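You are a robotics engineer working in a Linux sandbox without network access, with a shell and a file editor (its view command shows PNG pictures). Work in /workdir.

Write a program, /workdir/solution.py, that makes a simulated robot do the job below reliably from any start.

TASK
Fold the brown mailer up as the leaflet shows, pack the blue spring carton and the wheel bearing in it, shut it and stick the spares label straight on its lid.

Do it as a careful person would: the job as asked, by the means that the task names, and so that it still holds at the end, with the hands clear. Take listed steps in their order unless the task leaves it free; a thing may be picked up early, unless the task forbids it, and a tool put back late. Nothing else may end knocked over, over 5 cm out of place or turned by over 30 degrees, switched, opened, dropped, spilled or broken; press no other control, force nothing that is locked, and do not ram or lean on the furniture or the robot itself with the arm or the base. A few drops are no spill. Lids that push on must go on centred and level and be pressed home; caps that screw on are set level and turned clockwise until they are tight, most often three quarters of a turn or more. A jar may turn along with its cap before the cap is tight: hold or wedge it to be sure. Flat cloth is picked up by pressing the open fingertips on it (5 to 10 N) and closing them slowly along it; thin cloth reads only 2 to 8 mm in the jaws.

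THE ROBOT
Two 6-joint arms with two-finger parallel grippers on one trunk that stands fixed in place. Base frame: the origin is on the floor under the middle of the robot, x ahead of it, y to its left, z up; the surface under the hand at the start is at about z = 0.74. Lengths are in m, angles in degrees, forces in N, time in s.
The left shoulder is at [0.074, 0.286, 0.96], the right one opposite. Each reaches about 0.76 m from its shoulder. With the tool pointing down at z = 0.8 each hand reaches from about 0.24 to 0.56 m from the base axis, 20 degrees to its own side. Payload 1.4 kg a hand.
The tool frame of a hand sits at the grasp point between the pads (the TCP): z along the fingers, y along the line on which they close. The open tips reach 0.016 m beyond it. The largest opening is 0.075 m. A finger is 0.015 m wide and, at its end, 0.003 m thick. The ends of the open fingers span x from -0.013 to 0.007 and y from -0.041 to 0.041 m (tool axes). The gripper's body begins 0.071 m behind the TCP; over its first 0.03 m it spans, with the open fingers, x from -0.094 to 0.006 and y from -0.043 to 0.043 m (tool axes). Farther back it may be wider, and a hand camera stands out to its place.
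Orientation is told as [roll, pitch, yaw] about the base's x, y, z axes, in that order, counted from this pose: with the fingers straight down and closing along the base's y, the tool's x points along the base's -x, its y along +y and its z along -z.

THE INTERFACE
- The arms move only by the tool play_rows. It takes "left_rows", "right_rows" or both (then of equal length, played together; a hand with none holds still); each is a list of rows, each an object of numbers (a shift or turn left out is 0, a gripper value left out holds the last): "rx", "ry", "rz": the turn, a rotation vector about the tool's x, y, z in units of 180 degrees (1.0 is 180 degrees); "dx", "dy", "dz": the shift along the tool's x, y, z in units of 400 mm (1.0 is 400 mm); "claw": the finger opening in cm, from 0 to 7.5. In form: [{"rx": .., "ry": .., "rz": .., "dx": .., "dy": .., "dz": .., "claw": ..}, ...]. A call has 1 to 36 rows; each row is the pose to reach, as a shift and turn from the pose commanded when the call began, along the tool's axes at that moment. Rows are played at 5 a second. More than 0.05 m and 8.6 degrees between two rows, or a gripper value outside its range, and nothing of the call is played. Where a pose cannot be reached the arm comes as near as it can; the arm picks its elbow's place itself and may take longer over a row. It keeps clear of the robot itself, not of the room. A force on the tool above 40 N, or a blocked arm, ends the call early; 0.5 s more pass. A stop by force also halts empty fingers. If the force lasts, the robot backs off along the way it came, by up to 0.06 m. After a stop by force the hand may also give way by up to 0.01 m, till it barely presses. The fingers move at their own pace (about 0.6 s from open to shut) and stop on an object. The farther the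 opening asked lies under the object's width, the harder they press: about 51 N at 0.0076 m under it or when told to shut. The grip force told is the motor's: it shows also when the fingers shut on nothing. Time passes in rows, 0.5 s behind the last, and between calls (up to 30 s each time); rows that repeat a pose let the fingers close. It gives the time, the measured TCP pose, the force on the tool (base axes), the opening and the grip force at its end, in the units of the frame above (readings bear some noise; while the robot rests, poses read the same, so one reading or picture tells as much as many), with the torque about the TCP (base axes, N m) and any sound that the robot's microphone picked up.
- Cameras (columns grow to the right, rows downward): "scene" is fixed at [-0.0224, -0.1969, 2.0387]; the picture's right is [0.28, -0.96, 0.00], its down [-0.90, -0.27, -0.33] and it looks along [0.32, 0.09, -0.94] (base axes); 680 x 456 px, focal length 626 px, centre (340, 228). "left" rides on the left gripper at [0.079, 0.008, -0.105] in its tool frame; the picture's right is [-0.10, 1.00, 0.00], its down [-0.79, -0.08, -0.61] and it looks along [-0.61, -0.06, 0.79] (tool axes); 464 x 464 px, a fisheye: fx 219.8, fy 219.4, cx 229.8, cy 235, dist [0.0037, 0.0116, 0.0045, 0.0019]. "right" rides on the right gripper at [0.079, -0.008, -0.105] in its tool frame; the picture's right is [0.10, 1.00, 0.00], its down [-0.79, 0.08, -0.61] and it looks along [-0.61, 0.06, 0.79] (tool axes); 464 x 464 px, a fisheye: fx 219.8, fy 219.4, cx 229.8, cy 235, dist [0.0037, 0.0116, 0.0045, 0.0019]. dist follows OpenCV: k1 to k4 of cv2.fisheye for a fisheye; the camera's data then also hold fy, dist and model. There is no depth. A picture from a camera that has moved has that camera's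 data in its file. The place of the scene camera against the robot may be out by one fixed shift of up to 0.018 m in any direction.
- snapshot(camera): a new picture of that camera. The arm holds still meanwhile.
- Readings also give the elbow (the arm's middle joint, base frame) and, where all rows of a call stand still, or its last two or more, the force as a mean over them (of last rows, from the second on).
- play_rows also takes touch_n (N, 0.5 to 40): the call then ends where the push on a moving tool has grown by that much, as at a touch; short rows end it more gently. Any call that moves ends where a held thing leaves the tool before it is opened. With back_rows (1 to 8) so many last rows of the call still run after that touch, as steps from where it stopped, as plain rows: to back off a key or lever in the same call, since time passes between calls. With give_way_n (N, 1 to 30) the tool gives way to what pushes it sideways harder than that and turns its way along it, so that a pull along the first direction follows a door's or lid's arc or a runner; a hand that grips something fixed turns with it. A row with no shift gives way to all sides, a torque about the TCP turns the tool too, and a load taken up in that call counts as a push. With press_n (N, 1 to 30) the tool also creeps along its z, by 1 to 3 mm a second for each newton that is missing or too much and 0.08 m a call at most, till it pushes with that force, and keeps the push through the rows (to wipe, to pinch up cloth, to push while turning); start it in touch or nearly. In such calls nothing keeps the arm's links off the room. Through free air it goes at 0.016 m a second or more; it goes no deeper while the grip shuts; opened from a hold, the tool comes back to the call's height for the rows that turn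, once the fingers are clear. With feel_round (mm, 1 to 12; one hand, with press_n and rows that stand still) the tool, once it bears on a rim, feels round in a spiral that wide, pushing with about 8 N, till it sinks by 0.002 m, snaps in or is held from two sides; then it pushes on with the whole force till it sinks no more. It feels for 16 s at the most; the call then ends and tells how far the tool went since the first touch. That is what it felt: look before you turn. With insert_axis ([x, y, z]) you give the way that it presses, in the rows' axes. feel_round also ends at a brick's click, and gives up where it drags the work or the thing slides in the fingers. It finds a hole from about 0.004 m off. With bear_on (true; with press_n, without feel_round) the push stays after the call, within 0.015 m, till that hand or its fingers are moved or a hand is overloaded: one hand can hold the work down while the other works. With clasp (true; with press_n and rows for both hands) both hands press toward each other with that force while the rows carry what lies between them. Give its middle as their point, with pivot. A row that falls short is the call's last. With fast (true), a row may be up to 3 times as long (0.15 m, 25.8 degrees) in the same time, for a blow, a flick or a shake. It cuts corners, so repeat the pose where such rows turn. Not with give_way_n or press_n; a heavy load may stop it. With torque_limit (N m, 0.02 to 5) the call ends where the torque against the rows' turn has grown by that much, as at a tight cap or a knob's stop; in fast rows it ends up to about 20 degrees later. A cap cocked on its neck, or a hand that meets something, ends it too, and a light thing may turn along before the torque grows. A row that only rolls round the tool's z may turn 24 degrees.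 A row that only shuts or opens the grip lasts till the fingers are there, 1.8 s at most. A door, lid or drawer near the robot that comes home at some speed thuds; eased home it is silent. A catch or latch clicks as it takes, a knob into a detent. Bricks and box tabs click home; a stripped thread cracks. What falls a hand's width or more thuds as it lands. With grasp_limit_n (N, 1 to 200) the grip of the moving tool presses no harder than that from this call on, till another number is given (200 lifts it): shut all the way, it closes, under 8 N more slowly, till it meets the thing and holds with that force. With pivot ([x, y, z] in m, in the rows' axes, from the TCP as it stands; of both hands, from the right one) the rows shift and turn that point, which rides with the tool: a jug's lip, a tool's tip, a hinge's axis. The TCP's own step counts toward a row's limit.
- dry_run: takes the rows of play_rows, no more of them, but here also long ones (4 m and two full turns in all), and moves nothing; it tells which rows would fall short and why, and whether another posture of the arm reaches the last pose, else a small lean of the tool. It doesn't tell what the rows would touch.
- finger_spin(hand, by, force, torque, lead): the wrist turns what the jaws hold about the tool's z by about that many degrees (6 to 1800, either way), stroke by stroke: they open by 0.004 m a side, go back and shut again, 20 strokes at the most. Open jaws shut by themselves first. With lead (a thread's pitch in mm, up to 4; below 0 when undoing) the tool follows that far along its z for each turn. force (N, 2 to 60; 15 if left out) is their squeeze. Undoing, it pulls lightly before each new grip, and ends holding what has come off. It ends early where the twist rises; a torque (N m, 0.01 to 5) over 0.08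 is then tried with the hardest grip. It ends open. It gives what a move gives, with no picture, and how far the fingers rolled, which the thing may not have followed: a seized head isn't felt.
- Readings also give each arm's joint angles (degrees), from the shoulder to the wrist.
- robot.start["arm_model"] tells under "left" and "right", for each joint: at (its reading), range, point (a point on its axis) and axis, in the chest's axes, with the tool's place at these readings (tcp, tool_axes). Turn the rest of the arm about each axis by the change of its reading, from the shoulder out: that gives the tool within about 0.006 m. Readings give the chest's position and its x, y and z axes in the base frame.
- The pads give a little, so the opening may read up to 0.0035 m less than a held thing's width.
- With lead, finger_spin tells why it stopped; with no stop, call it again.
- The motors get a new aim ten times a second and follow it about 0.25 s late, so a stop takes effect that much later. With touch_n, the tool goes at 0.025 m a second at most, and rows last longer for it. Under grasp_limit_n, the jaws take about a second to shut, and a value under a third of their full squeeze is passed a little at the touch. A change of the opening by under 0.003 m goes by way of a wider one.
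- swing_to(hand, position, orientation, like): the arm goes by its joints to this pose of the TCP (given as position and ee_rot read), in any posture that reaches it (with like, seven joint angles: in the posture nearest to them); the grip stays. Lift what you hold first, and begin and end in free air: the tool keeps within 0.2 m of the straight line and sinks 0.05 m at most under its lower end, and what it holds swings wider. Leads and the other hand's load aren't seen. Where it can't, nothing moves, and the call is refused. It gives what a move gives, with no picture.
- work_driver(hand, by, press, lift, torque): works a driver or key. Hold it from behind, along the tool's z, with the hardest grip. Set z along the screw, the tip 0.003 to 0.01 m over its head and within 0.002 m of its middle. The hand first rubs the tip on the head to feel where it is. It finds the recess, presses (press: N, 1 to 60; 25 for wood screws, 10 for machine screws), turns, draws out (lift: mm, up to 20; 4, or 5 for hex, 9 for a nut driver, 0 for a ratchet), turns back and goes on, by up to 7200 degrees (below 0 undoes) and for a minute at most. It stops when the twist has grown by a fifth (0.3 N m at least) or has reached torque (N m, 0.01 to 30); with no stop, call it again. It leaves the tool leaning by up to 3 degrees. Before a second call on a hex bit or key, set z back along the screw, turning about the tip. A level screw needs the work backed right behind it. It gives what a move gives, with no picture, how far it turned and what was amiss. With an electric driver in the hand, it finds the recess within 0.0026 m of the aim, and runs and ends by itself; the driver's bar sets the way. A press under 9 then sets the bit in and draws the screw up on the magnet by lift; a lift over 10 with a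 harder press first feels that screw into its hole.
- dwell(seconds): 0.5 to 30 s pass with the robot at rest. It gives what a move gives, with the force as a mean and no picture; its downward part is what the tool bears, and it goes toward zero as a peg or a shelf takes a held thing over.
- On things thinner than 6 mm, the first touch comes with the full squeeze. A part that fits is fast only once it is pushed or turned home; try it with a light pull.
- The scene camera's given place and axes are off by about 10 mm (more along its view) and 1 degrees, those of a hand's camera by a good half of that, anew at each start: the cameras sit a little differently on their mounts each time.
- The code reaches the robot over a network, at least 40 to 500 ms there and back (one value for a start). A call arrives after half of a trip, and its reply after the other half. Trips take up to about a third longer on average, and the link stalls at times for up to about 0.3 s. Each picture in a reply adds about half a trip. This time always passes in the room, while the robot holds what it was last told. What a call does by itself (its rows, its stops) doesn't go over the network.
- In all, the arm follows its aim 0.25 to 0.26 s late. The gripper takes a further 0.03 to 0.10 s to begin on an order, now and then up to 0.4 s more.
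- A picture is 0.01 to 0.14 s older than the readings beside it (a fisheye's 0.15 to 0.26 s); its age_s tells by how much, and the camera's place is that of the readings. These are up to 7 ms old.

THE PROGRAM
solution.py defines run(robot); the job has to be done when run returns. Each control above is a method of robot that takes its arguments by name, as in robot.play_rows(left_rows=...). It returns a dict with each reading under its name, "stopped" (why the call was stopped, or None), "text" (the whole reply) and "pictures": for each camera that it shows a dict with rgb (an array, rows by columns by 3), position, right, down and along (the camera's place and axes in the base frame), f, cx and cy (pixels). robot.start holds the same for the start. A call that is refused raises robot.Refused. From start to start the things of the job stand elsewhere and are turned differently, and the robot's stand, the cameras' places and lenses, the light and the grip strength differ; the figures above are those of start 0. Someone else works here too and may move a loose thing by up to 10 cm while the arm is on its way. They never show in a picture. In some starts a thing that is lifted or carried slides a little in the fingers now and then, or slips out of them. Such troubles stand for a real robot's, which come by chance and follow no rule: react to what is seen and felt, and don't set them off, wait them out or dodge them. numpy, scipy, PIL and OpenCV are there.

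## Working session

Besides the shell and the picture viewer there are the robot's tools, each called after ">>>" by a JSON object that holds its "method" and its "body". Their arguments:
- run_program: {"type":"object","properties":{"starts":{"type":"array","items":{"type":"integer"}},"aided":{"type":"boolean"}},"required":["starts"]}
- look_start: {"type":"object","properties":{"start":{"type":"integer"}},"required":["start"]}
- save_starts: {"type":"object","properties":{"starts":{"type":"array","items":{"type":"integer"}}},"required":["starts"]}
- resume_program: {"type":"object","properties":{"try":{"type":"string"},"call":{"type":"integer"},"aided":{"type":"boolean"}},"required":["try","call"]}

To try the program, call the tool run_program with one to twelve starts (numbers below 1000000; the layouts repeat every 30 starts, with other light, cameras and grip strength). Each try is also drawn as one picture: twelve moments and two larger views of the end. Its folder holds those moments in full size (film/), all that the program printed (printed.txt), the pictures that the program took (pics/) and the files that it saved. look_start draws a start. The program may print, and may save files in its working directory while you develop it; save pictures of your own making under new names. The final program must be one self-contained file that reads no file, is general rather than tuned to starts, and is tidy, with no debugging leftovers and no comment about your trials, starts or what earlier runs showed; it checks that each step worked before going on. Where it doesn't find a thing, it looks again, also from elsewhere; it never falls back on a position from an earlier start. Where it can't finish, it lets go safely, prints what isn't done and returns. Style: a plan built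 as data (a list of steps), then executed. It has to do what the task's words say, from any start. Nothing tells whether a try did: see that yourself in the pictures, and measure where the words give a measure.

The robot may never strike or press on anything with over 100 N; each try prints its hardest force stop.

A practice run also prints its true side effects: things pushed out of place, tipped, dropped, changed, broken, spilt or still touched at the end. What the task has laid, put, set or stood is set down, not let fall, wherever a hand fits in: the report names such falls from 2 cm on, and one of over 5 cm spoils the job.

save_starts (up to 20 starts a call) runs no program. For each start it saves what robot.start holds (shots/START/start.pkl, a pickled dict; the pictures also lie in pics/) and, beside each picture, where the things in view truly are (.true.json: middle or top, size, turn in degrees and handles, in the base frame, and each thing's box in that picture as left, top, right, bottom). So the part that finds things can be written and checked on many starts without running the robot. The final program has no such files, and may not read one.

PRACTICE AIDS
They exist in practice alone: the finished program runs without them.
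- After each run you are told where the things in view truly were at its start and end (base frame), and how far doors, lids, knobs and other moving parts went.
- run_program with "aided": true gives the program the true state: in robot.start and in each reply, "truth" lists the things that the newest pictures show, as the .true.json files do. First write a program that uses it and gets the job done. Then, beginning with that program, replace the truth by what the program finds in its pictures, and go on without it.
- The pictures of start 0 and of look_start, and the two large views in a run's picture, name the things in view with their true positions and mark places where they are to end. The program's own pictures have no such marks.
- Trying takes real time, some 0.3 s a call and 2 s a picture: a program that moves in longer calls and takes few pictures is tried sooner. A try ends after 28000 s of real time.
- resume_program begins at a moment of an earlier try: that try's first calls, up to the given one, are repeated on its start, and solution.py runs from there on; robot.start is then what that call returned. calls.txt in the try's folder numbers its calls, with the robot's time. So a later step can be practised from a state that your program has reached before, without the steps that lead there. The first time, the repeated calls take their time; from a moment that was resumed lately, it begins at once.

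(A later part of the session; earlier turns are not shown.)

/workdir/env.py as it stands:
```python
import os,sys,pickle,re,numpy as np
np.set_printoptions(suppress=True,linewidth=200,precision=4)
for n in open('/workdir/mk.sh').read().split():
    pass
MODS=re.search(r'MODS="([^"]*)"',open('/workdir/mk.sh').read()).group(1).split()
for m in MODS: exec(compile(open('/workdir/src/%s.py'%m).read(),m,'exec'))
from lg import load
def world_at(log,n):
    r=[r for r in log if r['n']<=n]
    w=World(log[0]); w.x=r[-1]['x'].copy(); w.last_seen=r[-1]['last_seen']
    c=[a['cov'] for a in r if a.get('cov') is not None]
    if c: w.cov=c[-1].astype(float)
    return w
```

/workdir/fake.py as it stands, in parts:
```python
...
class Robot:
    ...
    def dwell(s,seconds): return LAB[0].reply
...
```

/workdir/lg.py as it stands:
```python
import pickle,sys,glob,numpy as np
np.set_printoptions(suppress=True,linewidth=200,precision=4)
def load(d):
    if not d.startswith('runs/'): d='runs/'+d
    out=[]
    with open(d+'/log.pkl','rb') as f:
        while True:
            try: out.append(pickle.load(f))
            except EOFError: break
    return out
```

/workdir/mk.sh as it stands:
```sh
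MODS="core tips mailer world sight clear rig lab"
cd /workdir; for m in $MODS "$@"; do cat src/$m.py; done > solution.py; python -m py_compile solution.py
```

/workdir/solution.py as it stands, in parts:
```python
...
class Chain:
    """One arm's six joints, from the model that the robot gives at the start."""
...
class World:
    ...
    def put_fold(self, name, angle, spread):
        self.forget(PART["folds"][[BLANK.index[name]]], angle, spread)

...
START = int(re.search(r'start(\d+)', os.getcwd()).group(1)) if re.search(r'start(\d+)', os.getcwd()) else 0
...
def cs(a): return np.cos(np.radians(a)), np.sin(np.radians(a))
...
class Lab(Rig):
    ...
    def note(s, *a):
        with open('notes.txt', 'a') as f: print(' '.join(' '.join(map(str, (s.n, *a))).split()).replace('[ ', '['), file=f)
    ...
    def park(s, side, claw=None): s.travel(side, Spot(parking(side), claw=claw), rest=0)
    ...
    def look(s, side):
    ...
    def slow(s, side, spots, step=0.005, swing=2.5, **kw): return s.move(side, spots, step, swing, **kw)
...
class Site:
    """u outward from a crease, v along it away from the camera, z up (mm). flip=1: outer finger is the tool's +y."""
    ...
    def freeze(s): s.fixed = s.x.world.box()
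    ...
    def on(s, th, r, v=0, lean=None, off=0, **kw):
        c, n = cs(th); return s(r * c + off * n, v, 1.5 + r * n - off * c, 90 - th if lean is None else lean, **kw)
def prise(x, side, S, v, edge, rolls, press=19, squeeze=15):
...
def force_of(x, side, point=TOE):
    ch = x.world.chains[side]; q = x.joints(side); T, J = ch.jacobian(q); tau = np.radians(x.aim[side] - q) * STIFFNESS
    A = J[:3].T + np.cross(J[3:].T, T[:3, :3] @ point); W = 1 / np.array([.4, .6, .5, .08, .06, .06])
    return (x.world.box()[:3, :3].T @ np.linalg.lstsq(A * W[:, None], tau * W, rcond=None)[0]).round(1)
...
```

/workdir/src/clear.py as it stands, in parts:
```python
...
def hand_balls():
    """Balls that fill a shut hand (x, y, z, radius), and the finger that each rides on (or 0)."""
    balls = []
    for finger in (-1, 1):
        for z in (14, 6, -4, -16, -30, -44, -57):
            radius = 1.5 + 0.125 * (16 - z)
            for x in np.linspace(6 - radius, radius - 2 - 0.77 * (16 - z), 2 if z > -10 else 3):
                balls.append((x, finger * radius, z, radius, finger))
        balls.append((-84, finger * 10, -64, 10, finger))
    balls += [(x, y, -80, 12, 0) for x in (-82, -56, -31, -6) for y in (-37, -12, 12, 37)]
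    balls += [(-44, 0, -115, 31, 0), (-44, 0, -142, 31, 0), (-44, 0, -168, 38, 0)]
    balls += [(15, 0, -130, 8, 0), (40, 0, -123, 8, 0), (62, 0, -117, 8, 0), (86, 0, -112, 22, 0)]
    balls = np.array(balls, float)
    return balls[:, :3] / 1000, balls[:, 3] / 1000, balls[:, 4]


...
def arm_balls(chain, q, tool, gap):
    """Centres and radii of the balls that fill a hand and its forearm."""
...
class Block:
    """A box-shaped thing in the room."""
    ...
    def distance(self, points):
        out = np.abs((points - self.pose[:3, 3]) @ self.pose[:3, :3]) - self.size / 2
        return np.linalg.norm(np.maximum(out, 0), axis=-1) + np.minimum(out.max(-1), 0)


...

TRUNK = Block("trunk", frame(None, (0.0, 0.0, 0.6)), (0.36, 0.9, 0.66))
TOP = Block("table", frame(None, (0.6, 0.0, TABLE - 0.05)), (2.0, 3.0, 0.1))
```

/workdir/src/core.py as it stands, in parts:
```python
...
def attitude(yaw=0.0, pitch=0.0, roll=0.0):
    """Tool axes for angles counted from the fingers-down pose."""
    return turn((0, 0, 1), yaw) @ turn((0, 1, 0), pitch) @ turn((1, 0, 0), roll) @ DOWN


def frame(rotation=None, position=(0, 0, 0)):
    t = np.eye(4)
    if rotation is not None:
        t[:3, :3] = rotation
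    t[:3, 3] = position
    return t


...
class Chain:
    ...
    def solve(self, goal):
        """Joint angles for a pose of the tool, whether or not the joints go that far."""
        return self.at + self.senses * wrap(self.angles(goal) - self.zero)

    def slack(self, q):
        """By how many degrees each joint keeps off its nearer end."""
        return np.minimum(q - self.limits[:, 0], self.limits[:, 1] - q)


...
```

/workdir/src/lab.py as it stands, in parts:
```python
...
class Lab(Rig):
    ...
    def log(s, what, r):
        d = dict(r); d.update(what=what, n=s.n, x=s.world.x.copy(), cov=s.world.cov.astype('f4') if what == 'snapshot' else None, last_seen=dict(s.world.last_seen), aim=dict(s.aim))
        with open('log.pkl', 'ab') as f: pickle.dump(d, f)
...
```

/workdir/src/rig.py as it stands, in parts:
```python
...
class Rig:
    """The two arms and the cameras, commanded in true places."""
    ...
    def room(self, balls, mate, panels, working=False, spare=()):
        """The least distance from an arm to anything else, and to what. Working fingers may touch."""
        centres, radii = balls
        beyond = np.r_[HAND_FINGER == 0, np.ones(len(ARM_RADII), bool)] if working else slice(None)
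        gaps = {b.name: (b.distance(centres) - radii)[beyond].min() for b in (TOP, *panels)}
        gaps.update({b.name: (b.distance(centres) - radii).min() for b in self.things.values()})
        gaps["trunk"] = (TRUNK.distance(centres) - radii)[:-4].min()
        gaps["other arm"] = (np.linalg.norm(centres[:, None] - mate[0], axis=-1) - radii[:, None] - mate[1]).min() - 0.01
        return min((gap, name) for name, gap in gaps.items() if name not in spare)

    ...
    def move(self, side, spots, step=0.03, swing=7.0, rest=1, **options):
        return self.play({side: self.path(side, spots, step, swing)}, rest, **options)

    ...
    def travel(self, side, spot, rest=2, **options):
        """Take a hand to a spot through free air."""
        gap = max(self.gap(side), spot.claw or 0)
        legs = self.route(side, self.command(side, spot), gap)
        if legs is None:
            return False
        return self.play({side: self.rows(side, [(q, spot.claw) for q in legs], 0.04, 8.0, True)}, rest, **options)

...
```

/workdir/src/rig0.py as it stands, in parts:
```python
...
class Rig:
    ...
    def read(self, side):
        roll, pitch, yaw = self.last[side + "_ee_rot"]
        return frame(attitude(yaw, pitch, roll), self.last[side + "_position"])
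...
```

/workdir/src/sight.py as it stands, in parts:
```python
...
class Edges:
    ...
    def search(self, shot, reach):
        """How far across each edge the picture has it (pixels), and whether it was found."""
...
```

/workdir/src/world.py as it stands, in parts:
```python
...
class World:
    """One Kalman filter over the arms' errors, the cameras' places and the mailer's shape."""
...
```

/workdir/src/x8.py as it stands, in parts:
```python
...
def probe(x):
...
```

```bash
cd /workdir; python - <<'E'
from env import *
P=pickle.load(open('/workdir/runs/012_start35/probe.pkl','rb')); log=load('012_start35'); w=World(log[0]); ch=w.chains[L]; xs=np.arange(0.42,0.1,-0.01)
for y,z,yaw,pitch,t in P:
    m=re.search(r'\(row (\d+): ([^;]*);',t)
    if not m: print(y,z,yaw,pitch,t[:50]); continue
    k=int(m.group(1))-1; T=frame(attitude(yaw,pitch,0),(xs[k],y,z)); q=ch.solve(T); c,r=arm_balls(ch,q,T,0.074); c,r=c[:-4],r[:-4]
    i=np.argsort(c[:,0]-r)[0]; j=np.argsort((c[:,0]-r)+9*(c[:,2]+r<0.88))[0]
    print(y,z,yaw,pitch,'x=%.2f'%xs[k],m.group(2)[-14:],'min x %.3f z %.2f y %.2f | high %.3f z %.2f'%(c[i,0]-r[i],c[i,2],c[i,1],c[j,0]-r[j],c[j,2]),ch.slack(q).min().round())
E
```

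```text
-0.05 0.75 0 0 x=0.25 e robot's body min x 0.142 z 0.86 y -0.05 | high 0.142 z 0.86 47.0
-0.05 0.75 0 -35 x=0.31 e robot's body min x 0.153 z 0.79 y -0.05 | high 0.186 z 1.02 58.0
-0.05 0.75 90 -20 x=0.42  the shoulder) min x 0.362 z 1.00 y -0.04 | high 0.362 z 1.00 -19.0
-0.05 0.85 0 0 x=0.42  the shoulder) min x 0.312 z 0.96 y -0.05 | high 0.312 z 0.96 -2.0
-0.05 0.85 0 -35 x=0.17 e robot's body min x 0.013 z 0.89 y -0.05 | high 0.013 z 0.89 38.0
-0.05 0.85 90 -20 x=0.42  the shoulder) min x 0.354 z 1.08 y -0.04 | high 0.354 z 1.08 -19.0
0.1 0.75 0 0 x=0.25 e robot's body min x 0.142 z 0.86 y 0.10 | high 0.142 z 0.86 49.0
0.1 0.75 0 -35 x=0.31 e robot's body min x 0.153 z 0.79 y 0.10 | high 0.176 z 1.02 33.0
0.1 0.75 90 -20 x=0.42  the shoulder) min x 0.359 z 1.02 y 0.10 | high 0.359 z 1.02 -5.0
0.1 0.85 0 0 x=0.16 e robot's body min x 0.052 z 0.96 y 0.10 | high 0.052 z 0.96 42.0
0.1 0.85 0 -35 x=0.17 e robot's body min x 0.013 z 0.89 y 0.10 | high 0.013 z 0.89 30.0
0.1 0.85 90 -20 x=0.42  the shoulder) min x 0.354 z 1.11 y 0.10 | high 0.354 z 1.11 -5.0
0.25 0.75 0 0 x=0.25 e robot's body min x 0.142 z 0.86 y 0.25 | high 0.142 z 0.86 32.0
0.25 0.75 0 -35 x=0.31 e robot's body min x 0.153 z 0.79 y 0.25 | high 0.161 z 1.02 12.0
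0.25 0.75 90 -20 x=0.22 e robot's body min x 0.162 z 0.81 y 0.23 | high 0.172 z 1.04 4.0
0.25 0.85 0 0 x=0.21 e robot's body min x 0.102 z 0.96 y 0.25 | high 0.102 z 0.96 32.0
0.25 0.85 0 -35 x=0.24 e robot's body min x 0.064 z 1.09 y 0.28 | high 0.064 z 1.09 11.0
0.25 0.85 90 -20 x=0.20 e robot's body min x 0.134 z 1.12 y 0.25 | high 0.134 z 1.12 1.0
0.4 0.75 0 0 x=0.25 e robot's body min x 0.142 z 0.86 y 0.40 | high 0.142 z 0.86 36.0
0.4 0.75 0 -35 x=0.31 e robot's body min x 0.153 z 0.79 y 0.40 | high 0.166 z 1.02 17.0
0.4 0.75 90 -20 x=0.22 e robot's body min x 0.154 z 1.04 y 0.37 | high 0.154 z 1.04 15.0
0.4 0.85 0 0 x=0.16 e robot's body min x 0.052 z 0.96 y 0.40 | high 0.052 z 0.96 27.0
0.4 0.85 0 -35 x=0.17 e robot's body min x 0.013 z 0.89 y 0.40 | high 0.013 z 0.89 13.0
0.4 0.85 90 -20 x=0.20 e robot's body min x 0.114 z 1.12 y 0.35 | high 0.114 z 1.12 24.0
```

```bash
cd /workdir
python - <<'E'
s=open('src/clear.py').read()
s=s.replace('''TRUNK = Block("trunk", frame(None, (0.0, 0.0, 0.6)), (0.36, 0.9, 0.66))
''','''def trunk_distance(points):
    return np.minimum(BEAM.distance(points), points[:, 0] - 0.09)


BEAM = Block("beam", frame(None, (0.0, 0.0, 0.565)), (0.316, 1.6, 0.6))
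''')
open('src/clear.py','w').write(s)
s=open('src/rig.py').read().replace("TRUNK.distance","trunk_distance"); open('src/rig.py','w').write(s)
E
cat > src/x8.py <<'E'
FAKE=False
def job(x):
    x.park(R)
    n='tuck flap'; S=Site(x,n,pitch=-15); Ln=54
    prise(x,L,S,0,Ln,(8,16),press=20,squeeze=16)
    if FAKE: x.world.put_fold(n,9,1)
    if V==1: return two(x,S,n,Ln)
    low=lambda u,z,f=0,g=26:S(u,0,z,58,finger=1,gap=g,claw=g,force=(0,0,-f))
    x.travel(L,low(Ln+14,14)); x.look(L); S.freeze()
    x.slow(L,[low(Ln+10,2.5,2),low(Ln-14,2.5,2)],step=.006,tag='in')
    x.move(L,[S(Ln-21,0,15,58,claw=0)],rest=4,grasp_limit_n=40,tag='grip')
    x.slow(L,[S.on(t,Ln-14,claw=0) for t in (32,45,60,75,90)],step=.01,swing=7,tag='to90')
    x.slow(L,[S.on(90,Ln-14,claw=12),S.on(90,24)],step=.008,tag='deeper')
    at=90
    x.move(L,[S.on(90,24,claw=0)],rest=3,tag='regrip')
    for th,hold in ((90,0),(90,8),(110,0),(130,0),(150,0),(150,8)):
        x.move(L,[S.on(t,24,claw=0) for t in np.linspace(at,th,int(abs(th-at)/7)+2)[1:]],rest=2,tag='to%d'%th)
        if hold: x.dwell(hold)
        x.slow(L,[S.on(th,24,off=-1.5,finger=-1,gap=g,claw=g) for g in (15,30,45,60)],step=.012,rest=3,tag='let')
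        if th==150 and hold: break
        x.slow(L,[S.on(th,24,off=-1.5,finger=-1,gap=g,claw=g) for g in (45,30,15)]+[S.on(th,24,claw=0)],step=.012,rest=2); at=th
    x.slow(L,[S.on(t,r,claw=74) for t,r in ((135,34),(115,45),(100,90))],step=.015,swing=6,tag='up')
    x.dwell(20)
def two(x,S,n,Ln):
    H=Site(x,n,pitch=-35)
    hold=lambda z,f=0:H(-92,0,z,-25,force=(0,0,-f),claw=0)
    x.travel(L,S(Ln+14,0,14,55,claw=0)); x.look(L)
    x.travel(R,hold(14)); x.look(R); x.slow(R,[hold(3),hold(3,18)],tag='hold')
    def stick(th,r=40,f=0):
        c,s=cs(th); return S.on(th,r,lean=np.interp(th,(15,60,120),(55,45,25)),off=2,force=(-f*s,0,f*c))
    x.slow(L,[S(Ln+10,0,2.5,55,force=(0,0,-2)),S(Ln-12,0,2.5,55,force=(-2,0,-2))],step=.006,tag='in')
    at=15
    for th,hold_s in ((45,0),(70,0),(90,0),(110,0),(130,0),(150,0),(170,0)):
        x.move(L,[stick(t,40,4) for t in np.linspace(at,th,int(abs(th-at)/12)+2)],step=.012,rest=2,tag='to%d'%th,spare=[n]); x.note(force_of(x,L))
        at=max(th-(45 if th<100 else 65),12)
        x.move(L,[stick(t) for t in np.linspace(th,at,5)],step=.015,rest=2,tag='back%d'%at,spare=[n]); x.note(force_of(x,L))
    x.move(L,[stick(70)],tag='clear'); x.dwell(20)
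E
sh mk.sh x8; python fake.py 5; python fake.py 35
```

```text
 sim s ~ 68 calls 34
9 TIGHT r -4 trunk
12 [0. -2.8 2.8]
13 [0. -0. -0.]
14 [0. -3.8 1.4]
15 [-0. 0. -0.]
16 [-0. -4. -0.]
17 [0. -0. -0.]
18 [-0. -3.8 -1.4]
19 [0. -0. -0.]
20 [-0. -3.1 -2.6]
21 [0. 0. -0.]
22 [-0. -2. -3.5]
23 [0. -0. -0.]
24 [-0. -0.7 -3.9]
25 [0. -0. -0.]
 sim s ~ 74 calls 27
```

```bash
cd /workdir; sed -i 's/H=Site(x,n,pitch=-35)/H=Site(x,n,pitch=-24)/' src/x8.py; sh mk.sh x8; python fake.py 35 | grep -v '\['
```

```text
 sim s ~ 73 calls 27
```

>>> {"method": "run_program", "body": {"starts": [5,35], "aided": true}}

```text
start 5: the program ran to its end; ended at 114 s after 37 calls; force stops 0; side effects: none; picture: runs/013_start5/film.png
truly, at the start (base frame, m): brown mailer middle [0.385, 0.005, 0.741], turned 9.0 degrees; blue spring carton middle [0.534, 0.252, 0.749], turned 119.0 degrees; brown mailer inside top [0.384, 0.008, 0.743], turned 9.0 degrees; wheel bearing middle [0.501, 0.423, 0.748], turned -44.0 degrees; spares label middle [0.414, -0.232, 0.815], turned -107.0 degrees; brown mailer left front ear middle [0.285, -0.097, 0.741], turned to -0.0 degrees (shut 90.0, open 0.0); brown mailer left outer wall middle [0.263, -0.015, 0.741], turned to -0.0 degrees (shut 90.0, open 0.0); brown mailer left wall top middle [0.231, -0.02, 0.741], turned to -0.0 degrees (shut 90.0, open 0.0); brown mailer left inner wall middle [0.199, -0.025, 0.741], turned to -0.0 degrees (shut 90.0, open 0.0); brown mailer front wall middle [0.398, -0.08, 0.741], turned to 0.0 degrees (shut 90.0, open 0.0); brown mailer left back ear middle [0.258, 0.07, 0.741], turned to 0.0 degrees (shut 90.0, open 0.0); label feeder middle [0.45, -0.243, 0.777], turned -107.0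 degrees; brown mailer back wall middle [0.371, 0.09, 0.741], turned to -0.0 degrees (shut 90.0, open 0.0); brown mailer tuck flap middle [0.345, 0.253, 0.741], turned to -0.0 degrees (shut 90.0, open 0.0); brown mailer right front ear middle [0.511, -0.061, 0.741], turned to -0.0 degrees (shut 90.0, open 0.0); brown mailer left lid wing middle [0.255, 0.157, 0.741], turned to 0.0 degrees (shut 90.0, open 0.0)
truly, at the end (base frame, m): brown mailer middle [0.375, 0.022, 0.742], turned 9.0 degrees; blue spring carton middle [0.534, 0.252, 0.749], turned 119.0 degrees; brown mailer inside top [0.375, 0.026, 0.743], turned 9.0 degrees; wheel bearing middle [0.501, 0.423, 0.748], turned -44.0 degrees; spares label middle [0.414, -0.232, 0.815], turned -107.0 degrees; brown mailer lid middle [0.348, 0.19, 0.742], turned to 0.0 degrees (shut 90.0, open 0.0); brown mailer tuck flap middle [0.336, 0.267, 0.753], turned to 27.2 degrees (shut 90.0, open 0.0); brown mailer right lid wing middle [0.451, 0.207, 0.742], turned to 0.2 degrees (shut 90.0, open 0.0); brown mailer back wall middle [0.362, 0.107, 0.742], turned to -0.0 degrees (shut 90.0, open 0.0); brown mailer left lid wing middle [0.246, 0.175, 0.742], turned to 0.2 degrees (shut 90.0, open 0.0); brown mailer right back ear middle [0.475, 0.124, 0.742], turned to 0.1 degrees (shut 90.0, open 0.0); brown mailer left back ear middle [0.248, 0.087, 0.742], turned to 0.1 degrees (shut 90.0, open 0.0); brown mailer right outer wall middle [0.497, 0.041, 0.742], turned to 0.0 degrees (shut 90.0, open 0.0); brown mailer left outer wall middle [0.254, 0.003, 0.742], turned to 0.0 degrees (shut 90.0, open 0.0); brown mailer right wall top middle [0.529, 0.046, 0.742], turned to 0.0 degrees (shut 90.0, open 0.0); brown mailer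 left wall top middle [0.221, -0.003, 0.742], turned to 0.0 degrees (shut 90.0, open 0.0)
truly, parts that move: brown mailer left front ear turns from 90 (shut) to 0 (open) degrees: -0 at the start, -0 to -0 on the way, -0 at the end; brown mailer left outer wall turns from 90 (shut) to 0 (open) degrees: -0 at the start, -0 to 0.1 on the way, 0 at the end; brown mailer left wall top turns from 90 (shut) to 0 (open) degrees: -0 at the start, -0 to -0 on the way, 0 at the end; brown mailer left inner wall turns from 90 (shut) to 0 (open) degrees: -0 at the start, -0 to -0 on the way, -0 at the end; brown mailer front wall turns from 90 (shut) to 0 (open) degrees: 0 at the start, 0 to 0 on the way, 0 at the end; brown mailer left back ear turns from 90 (shut) to 0 (open) degrees: 0 at the start, 0 to 0.1 on the way, 0.1 at the end; brown mailer back wall turns from 90 (shut) to 0 (open) degrees: -0 at the start, -0 to -0 on the way, -0 at the end; brown mailer tuck flap turns from 90 (shut) to 0 (open) degrees: -0 at the start, -0 to 74.7 on the way, 27.2 at the end

start 35: the program ran to its end; ended at 39 s after 15 calls; force stops 1, the hardest at 40 N; side effects: none; picture: runs/013_start35/film.png
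truly, at the start (base frame, m): brown mailer middle [0.385, 0.005, 0.741], turned 9.0 degrees; blue spring carton middle [0.534, 0.252, 0.749], turned 119.0 degrees; brown mailer inside top [0.384, 0.008, 0.743], turned 9.0 degrees; wheel bearing middle [0.501, 0.423, 0.748], turned -44.0 degrees; spares label middle [0.414, -0.232, 0.815], turned -107.0 degrees; brown mailer left outer wall middle [0.263, -0.015, 0.741], turned to -0.0 degrees (shut 90.0, open 0.0); brown mailer left front ear middle [0.285, -0.097, 0.741], turned to -0.0 degrees (shut 90.0, open 0.0); brown mailer left wall top middle [0.231, -0.02, 0.741], turned to -0.0 degrees (shut 90.0, open 0.0); brown mailer left inner wall middle [0.199, -0.025, 0.741], turned to -0.0 degrees (shut 90.0, open 0.0); brown mailer front wall middle [0.398, -0.08, 0.741], turned to 0.0 degrees (shut 90.0, open 0.0); brown mailer left back ear middle [0.258, 0.07, 0.741], turned to 0.0 degrees (shut 90.0, open 0.0); brown mailer left lid wing middle [0.255, 0.157, 0.741], turned to 0.0 degrees (shut 90.0, open 0.0); brown mailer lid middle [0.357, 0.173, 0.741], turned to -0.0 degrees (shut 90.0, open 0.0); brown mailer tuck flap middle [0.345, 0.253, 0.741], turned to -0.0 degrees (shut 90.0, open 0.0); brown mailer back wall middle [0.371, 0.09, 0.741], turned to -0.0 degrees (shut 90.0, open 0.0); brown mailer right lid wing middle [0.46, 0.19, 0.741], turned to 0.0 degrees (shut 90.0, open 0.0)
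truly, at the end (base frame, m): brown mailer middle [0.383, 0.006, 0.742], turned 9.0 degrees; blue spring carton middle [0.534, 0.252, 0.749], turned 119.0 degrees; brown mailer inside top [0.382, 0.01, 0.743], turned 9.0 degrees; wheel bearing middle [0.501, 0.423, 0.748], turned -44.0 degrees; spares label middle [0.414, -0.232, 0.815], turned -107.0 degrees; brown mailer back wall middle [0.369, 0.091, 0.742], turned to -0.0 degrees (shut 90.0, open 0.0); brown mailer tuck flap middle [0.342, 0.254, 0.744], turned to 5.6 degrees (shut 90.0, open 0.0); brown mailer lid middle [0.355, 0.175, 0.742], turned to 0.0 degrees (shut 90.0, open 0.0); brown mailer right lid wing middle [0.458, 0.192, 0.742], turned to 0.2 degrees (shut 90.0, open 0.0); brown mailer left lid wing middle [0.253, 0.159, 0.742], turned to 0.1 degrees (shut 90.0, open 0.0); brown mailer right back ear middle [0.483, 0.108, 0.742], turned to 0.1 degrees (shut 90.0, open 0.0); brown mailer left back ear middle [0.256, 0.071, 0.742], turned to 0.1 degrees (shut 90.0, open 0.0); brown mailer right outer wall middle [0.504, 0.026, 0.742], turned to -0.0 degrees (shut 90.0, open 0.0); brown mailer left outer wall middle [0.262, -0.013, 0.742], turned to 0.0 degrees (shut 90.0, open 0.0); brown mailer right wall top middle [0.537, 0.032, 0.742], turned to 0.0 degrees (shut 90.0, open 0.0); brown mailer left wall top middle [0.229, -0.019, 0.742], turned to -0.0 degrees (shut 90.0, open 0.0)
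truly, parts that move: brown mailer left outer wall turns from 90 (shut) to 0 (open) degrees: -0 at the start, -0 to -0 on the way, 0 at the end; brown mailer left front ear turns from 90 (shut) to 0 (open) degrees: -0 at the start, -0 to -0 on the way, -0 at the end; brown mailer left wall top turns from 90 (shut) to 0 (open) degrees: -0 at the start, -0 to -0 on the way, -0 at the end; brown mailer left inner wall turns from 90 (shut) to 0 (open) degrees: -0 at the start, -0 to -0 on the way, -0 at the end; brown mailer front wall turns from 90 (shut) to 0 (open) degrees: 0 at the start, 0 to 0 on the way, 0 at the end; brown mailer left back ear turns from 90 (shut) to 0 (open) degrees: 0 at the start, 0 to 0.1 on the way, 0.1 at the end; brown mailer left lid wing turns from 90 (shut) to 0 (open) degrees: 0 at the start, 0 to 0.1 on the way, 0.1 at the end; brown mailer lid turns from 90 (shut) to 0 (open) degrees: -0 at the start, -0 to 0.1 on the way, 0 at the end
```

```bash
cd /workdir; cat runs/013_start5/notes.txt runs/013_start35/notes.txt
```

```text
3 look l 121 161 [3 3 -1]
4 down L[-5 251 -1]g75/0F[2 -3 20] box 385 5 9
5 shut L[-4 247 0]g67/12F[1 0 20] box 384 8 9
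6 roll8 L[-3 244 5]g66/13F[0 0 18] tf=13
7 roll16 L[-4 245 9]g58/9F[0 3 16] tf=22
8 open L[-13 237 59]g74/0F[0 0 -2] tf=6
10 look l 153 185 [2 -4 1]
11 in L[6 267 14]g27/0F[0 2 1]
12 grip L[4 272 18]g2/44F[1 1 1] tf=17 box 384 -8 10
13 to90 L[5 239 48]g2/44F[0 1 3] tf=75 box 381 -13 9
14 deeper L[4 255 28]g12/0F[-1 0 1] tf=32 box 383 -24 9
15 regrip L[4 256 27]g0/11F[-1 0 1]
16 to90 L[4 256 27]g0/11F[0 0 0]
17 let L[3 238 26]g60/0F[1 -1 0] tf=26 box 376 22 9
19 to90 L[2 211 25]g0/34F[0 0 0]
20 dwell
21 let L[3 234 24]g60/0F[1 -1 0] box 375 27 9
23 to110 L[3 197 24]g0/19F[-1 1 0]
24 let L[2 223 33]g60/0F[1 -2 -1]
26 to130 L[3 190 19]g0/30F[-1 2 1]
27 let L[0 211 36]g60/0F[1 -1 -1]
29 to150 L[2 184 14]g0/24F[-1 3 1]
30 let L[1 201 38]g60/0F[1 -2 -1]
32 to150 L[4 184 14]g0/27F[-1 1 0]
33 dwell
34 let L[2 198 37]g60/0F[1 -2 -1]
35 up L[4 194 90]g74/0F[-3 1 -1] box 375 22 9
36 dwell
3 look l 119 160 [2 2 -1]
4 down L[-3 251 -1]g75/0F[1 -2 21] box 385 5 9
5 shut L[-3 246 0]g66/14F[0 0 20] box 384 7 9
6 roll8 L[-3 244 5]g66/13F[0 1 20] tf=12
7 roll16 L[-2 245 10]g57/5F[1 4 9] tf=22
8 open L[-14 237 59]g75/0F[-1 0 -4] tf=6
10 look l 109 180 [0 -5 4]
12 look r 105 156 [5 -17 -11]
13 hold R[-6 129 -3]g0/38F[-1 1 18] box 383 5 9
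14 !! stopped in the force on the tool passed its limit at 40 N (the readings are from
14 in L[1 283 5]g0/0F[0 1 0]
14 FAIL short
```

```bash
cd /workdir
python - <<'E'
s=open('src/clear.py').read().replace("for y in (-37, -12, 12, 37)]","for y in (-45, -15, 15, 45)]"); open('src/clear.py','w').write(s)
E
cat > src/x8.py <<'E'
FAKE=False
def job(x):
    x.park(R)
    n='tuck flap'; S=Site(x,n,pitch=-15); Ln=54
    prise(x,L,S,0,Ln,(8,17),press=21,squeeze=16)
    if FAKE: x.world.put_fold(n,6,1)
    H=Site(x,n,pitch=-24); G=30
    hold=lambda z,f=0:H(-95,0,z,-25,force=(0,0,-f),claw=0)
    x.travel(R,hold(14)); x.look(R); x.slow(R,[hold(3),hold(3,18)],tag='hold')
    low=lambda u,z,f=(0,0,0):S(u,0,z,52,finger=1,gap=G,claw=G,force=f)
    x.travel(L,low(Ln+14,14)); x.look(L)
    def stick(th,r=38,f=0):
        c,s=cs(th); return S.on(th,r,lean=52,off=2,finger=1,gap=G,force=(-f*s,0,f*c))
    x.slow(L,[low(Ln+10,2.5,(0,0,-2)),low(Ln-6,2.5,(-3,0,-2))],step=.005,tag='under')
    x.slow(L,[low(Ln-16,5,(-6,0,2))],step=.005,tag='in')
    at=15
    for th in (45,70,90,110,130,150,170) if V==0 else (90,90,90,135,135):
        x.move(L,[stick(t,38,6) for t in np.linspace(at,th,int(abs(th-at)/12)+2)],step=.012,rest=2,tag='to%d'%th,spare=[n]); x.note(force_of(x,L))
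        if V==1 and at>20: x.dwell(10)
        at=max(th-(50 if th<100 else 75),10)
        x.move(L,[stick(t) for t in np.linspace(th,at,5)],step=.015,rest=2,tag='back%d'%at,spare=[n]); x.note(force_of(x,L))
    x.move(L,[stick(45)],tag='clear',spare=[n]); x.dwell(25)
E
sh mk.sh x8; python fake.py 5 | grep -v '\['
```

```text
7 TIGHT goal r -1 other arm
 sim s ~ 76 calls 28
```

>>> {"method": "run_program", "body": {"starts": [5,35], "aided": true}}

```text
start 5: the program ran to its end; ended at 25 s after 10 calls; force stops 0; side effects: none; picture: runs/014_start5/film.png
truly, at the start (base frame, m): brown mailer middle [0.385, 0.005, 0.741], turned 9.0 degrees; blue spring carton middle [0.534, 0.252, 0.749], turned 119.0 degrees; brown mailer inside top [0.384, 0.008, 0.743], turned 9.0 degrees; wheel bearing middle [0.501, 0.423, 0.748], turned -44.0 degrees; spares label middle [0.414, -0.232, 0.815], turned -107.0 degrees; brown mailer left front ear middle [0.285, -0.097, 0.741], turned to -0.0 degrees (shut 90.0, open 0.0); brown mailer left outer wall middle [0.263, -0.015, 0.741], turned to -0.0 degrees (shut 90.0, open 0.0); brown mailer left wall top middle [0.231, -0.02, 0.741], turned to -0.0 degrees (shut 90.0, open 0.0); brown mailer left inner wall middle [0.199, -0.025, 0.741], turned to -0.0 degrees (shut 90.0, open 0.0); brown mailer front wall middle [0.398, -0.08, 0.741], turned to 0.0 degrees (shut 90.0, open 0.0); brown mailer left back ear middle [0.258, 0.07, 0.741], turned to 0.0 degrees (shut 90.0, open 0.0); label feeder middle [0.45, -0.243, 0.777], turned -107.0 degrees; brown mailer back wall middle [0.371, 0.09, 0.741], turned to -0.0 degrees (shut 90.0, open 0.0); brown mailer tuck flap middle [0.345, 0.253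, 0.741], turned to -0.0 degrees (shut 90.0, open 0.0); brown mailer right front ear middle [0.511, -0.061, 0.741], turned to -0.0 degrees (shut 90.0, open 0.0); brown mailer left lid wing middle [0.255, 0.157, 0.741], turned to 0.0 degrees (shut 90.0, open 0.0)
truly, at the end (base frame, m): brown mailer middle [0.384, 0.007, 0.742], turned 9.0 degrees; blue spring carton middle [0.534, 0.252, 0.749], turned 119.0 degrees; brown mailer inside top [0.384, 0.011, 0.743], turned 9.0 degrees; wheel bearing middle [0.501, 0.423, 0.748], turned -44.0 degrees; spares label middle [0.414, -0.232, 0.815], turned -107.0 degrees; brown mailer back wall middle [0.37, 0.092, 0.742], turned to 0.0 degrees (shut 90.0, open 0.0); brown mailer tuck flap middle [0.344, 0.255, 0.744], turned to 6.2 degrees (shut 90.0, open 0.0); brown mailer lid middle [0.357, 0.175, 0.742], turned to -0.0 degrees (shut 90.0, open 0.0); brown mailer left back ear middle [0.257, 0.072, 0.742], turned to 0.0 degrees (shut 90.0, open 0.0); brown mailer right back ear middle [0.484, 0.109, 0.742], turned to 0.1 degrees (shut 90.0, open 0.0); brown mailer left lid wing middle [0.254, 0.159, 0.742], turned to 0.2 degrees (shut 90.0, open 0.0); brown mailer right lid wing middle [0.459, 0.193, 0.742], turned to 0.2 degrees (shut 90.0, open 0.0); brown mailer left outer wall middle [0.263, -0.013, 0.742], turned to 0.0 degrees (shut 90.0, open 0.0); brown mailer right outer wall middle [0.506, 0.027, 0.742], turned to 0.0 degrees (shut 90.0, open 0.0); brown mailer left wall top middle [0.23, -0.018, 0.742], turned to -0.0 degrees (shut 90.0, open 0.0); brown mailer front wall middle [0.398, -0.078, 0.742], turned to 0.0 degrees (shut 90.0, open 0.0)
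truly, parts that move: brown mailer left front ear turns from 90 (shut) to 0 (open) degrees: -0 at the start, -0 to -0 on the way, -0 at the end; brown mailer left outer wall turns from 90 (shut) to 0 (open) degrees: -0 at the start, -0 to -0 on the way, 0 at the end; brown mailer left wall top turns from 90 (shut) to 0 (open) degrees: -0 at the start, -0 to -0 on the way, -0 at the end; brown mailer left inner wall turns from 90 (shut) to 0 (open) degrees: -0 at the start, -0 to -0 on the way, -0 at the end; brown mailer front wall turns from 90 (shut) to 0 (open) degrees: 0 at the start, 0 to 0 on the way, 0 at the end; brown mailer left back ear turns from 90 (shut) to 0 (open) degrees: 0 at the start, 0 to 0 on the way, 0 at the end; brown mailer back wall turns from 90 (shut) to 0 (open) degrees: -0 at the start, -0 to -0 on the way, 0 at the end; brown mailer tuck flap turns from 90 (shut) to 0 (open) degrees: -0 at the start, -0 to 23.8 on the way, 6.2 at the end

start 35: the program ran to its end; ended at 25 s after 12 calls; force stops 0; side effects: none; picture: runs/014_start35/film.png
truly, at the start (base frame, m): brown mailer middle [0.385, 0.005, 0.741], turned 9.0 degrees; blue spring carton middle [0.534, 0.252, 0.749], turned 119.0 degrees; brown mailer inside top [0.384, 0.008, 0.743], turned 9.0 degrees; wheel bearing middle [0.501, 0.423, 0.748], turned -44.0 degrees; spares label middle [0.414, -0.232, 0.815], turned -107.0 degrees; brown mailer left outer wall middle [0.263, -0.015, 0.741], turned to -0.0 degrees (shut 90.0, open 0.0); brown mailer left front ear middle [0.285, -0.097, 0.741], turned to -0.0 degrees (shut 90.0, open 0.0); brown mailer left wall top middle [0.231, -0.02, 0.741], turned to -0.0 degrees (shut 90.0, open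 0.0); brown mailer left inner wall middle [0.199, -0.025, 0.741], turned to -0.0 degrees (shut 90.0, open 0.0); brown mailer front wall middle [0.398, -0.08, 0.741], turned to 0.0 degrees (shut 90.0, open 0.0); brown mailer left back ear middle [0.258, 0.07, 0.741], turned to 0.0 degrees (shut 90.0, open 0.0); brown mailer left lid wing middle [0.255, 0.157, 0.741], turned to 0.0 degrees (shut 90.0, open 0.0); brown mailer lid middle [0.357, 0.173, 0.741], turned to -0.0 degrees (shut 90.0, open 0.0); brown mailer tuck flap middle [0.345, 0.253, 0.741], turned to -0.0 degrees (shut 90.0, open 0.0); brown mailer back wall middle [0.371, 0.09, 0.741], turned to -0.0 degrees (shut 90.0, open 0.0); brown mailer right lid wing middle [0.46, 0.19, 0.741], turned to 0.0 degrees (shut 90.0, open 0.0)
truly, at the end (base frame, m): brown mailer middle [0.384, 0.007, 0.742], turned 9.0 degrees; blue spring carton middle [0.534, 0.252, 0.749], turned 119.0 degrees; brown mailer inside top [0.383, 0.011, 0.743], turned 9.0 degrees; wheel bearing middle [0.501, 0.423, 0.748], turned -44.0 degrees; spares label middle [0.414, -0.232, 0.815], turned -107.0 degrees; brown mailer back wall middle [0.37, 0.092, 0.742], turned to 0.0 degrees (shut 90.0, open 0.0); brown mailer lid middle [0.356, 0.175, 0.742], turned to -0.0 degrees (shut 90.0, open 0.0); brown mailer tuck flap middle [0.343, 0.255, 0.744], turned to 6.2 degrees (shut 90.0, open 0.0); brown mailer right back ear middle [0.484, 0.109, 0.742], turned to 0.1 degrees (shut 90.0, open 0.0); brown mailer left back ear middle [0.257, 0.072, 0.742], turned to 0.0 degrees (shut 90.0, open 0.0); brown mailer right lid wing middle [0.459, 0.193, 0.742], turned to 0.1 degrees (shut 90.0, open 0.0); brown mailer left lid wing middle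 [0.254, 0.159, 0.742], turned to 0.2 degrees (shut 90.0, open 0.0); brown mailer right outer wall middle [0.505, 0.027, 0.742], turned to -0.0 degrees (shut 90.0, open 0.0); brown mailer left outer wall middle [0.263, -0.013, 0.742], turned to 0.0 degrees (shut 90.0, open 0.0); brown mailer right wall top middle [0.538, 0.032, 0.742], turned to 0.0 degrees (shut 90.0, open 0.0); brown mailer front wall middle [0.398, -0.077, 0.742], turned to 0.0 degrees (shut 90.0, open 0.0)
truly, parts that move: brown mailer left outer wall turns from 90 (shut) to 0 (open) degrees: -0 at the start, -0 to -0 on the way, 0 at the end; brown mailer left front ear turns from 90 (shut) to 0 (open) degrees: -0 at the start, -0 to -0 on the way, -0 at the end; brown mailer left wall top turns from 90 (shut) to 0 (open) degrees: -0 at the start, -0 to -0 on the way, -0 at the end; brown mailer left inner wall turns from 90 (shut) to 0 (open) degrees: -0 at the start, -0 to -0 on the way, -0 at the end; brown mailer front wall turns from 90 (shut) to 0 (open) degrees: 0 at the start, 0 to 0 on the way, 0 at the end; brown mailer left back ear turns from 90 (shut) to 0 (open) degrees: 0 at the start, 0 to 0 on the way, 0 at the end; brown mailer left lid wing turns from 90 (shut) to 0 (open) degrees: 0 at the start, 0 to 0.2 on the way, 0.2 at the end; brown mailer lid turns from 90 (shut) to 0 (open) degrees: -0 at the start, -0 to -0 on the way, -0 at the end
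```

```bash
cd /workdir; cat runs/014_start5/notes.txt runs/014_start35/notes.txt | tr '\n' '|' | sed 's/|[0-9]* \[/ f[/g' | tr '|' '\n'
```

```text
3 look l 119 161 [3 3 -1]
4 down L[-5 251 -1]g75/0F[1 -2 20] box 385 5 9
5 shut L[-4 247 -1]g67/13F[1 -1 20] box 384 8 9
6 roll8 L[-4 244 5]g66/13F[0 3 19] tf=12
7 roll17 L[-4 243 10]g60/8F[0 2 17] tf=24
8 open L[-12 236 60]g74/0F[0 0 -1] tf=6
9 !! right hand row 20 (row 20: the arm would meet the other arm; short by 0.013 m and
9 None R[-9 125 25]g0/38F[-1 -2 1]
9 FAIL short
3 look l 117 160 [2 2 -1]
4 down L[-4 251 -1]g75/0F[-1 -2 19] box 385 5 9
5 shut L[-5 247 -1]g65/13F[0 -1 20] box 384 8 9
6 roll8 L[-3 244 5]g65/13F[0 1 19] tf=13
7 roll17 L[-2 245 10]g56/6F[2 0 13] tf=24
8 open L[-13 236 58]g74/0F[0 0 0] tf=6
8 TIGHT goal r 1 other arm
10 look r 107 160 [5 -19 -10]
11 !! right hand row 1 (row 1: the arm would meet the other arm; short by 0.005 m and 1
11 hold R[3 107 6]g0/36F[-1 -1 0]
11 FAIL short
```

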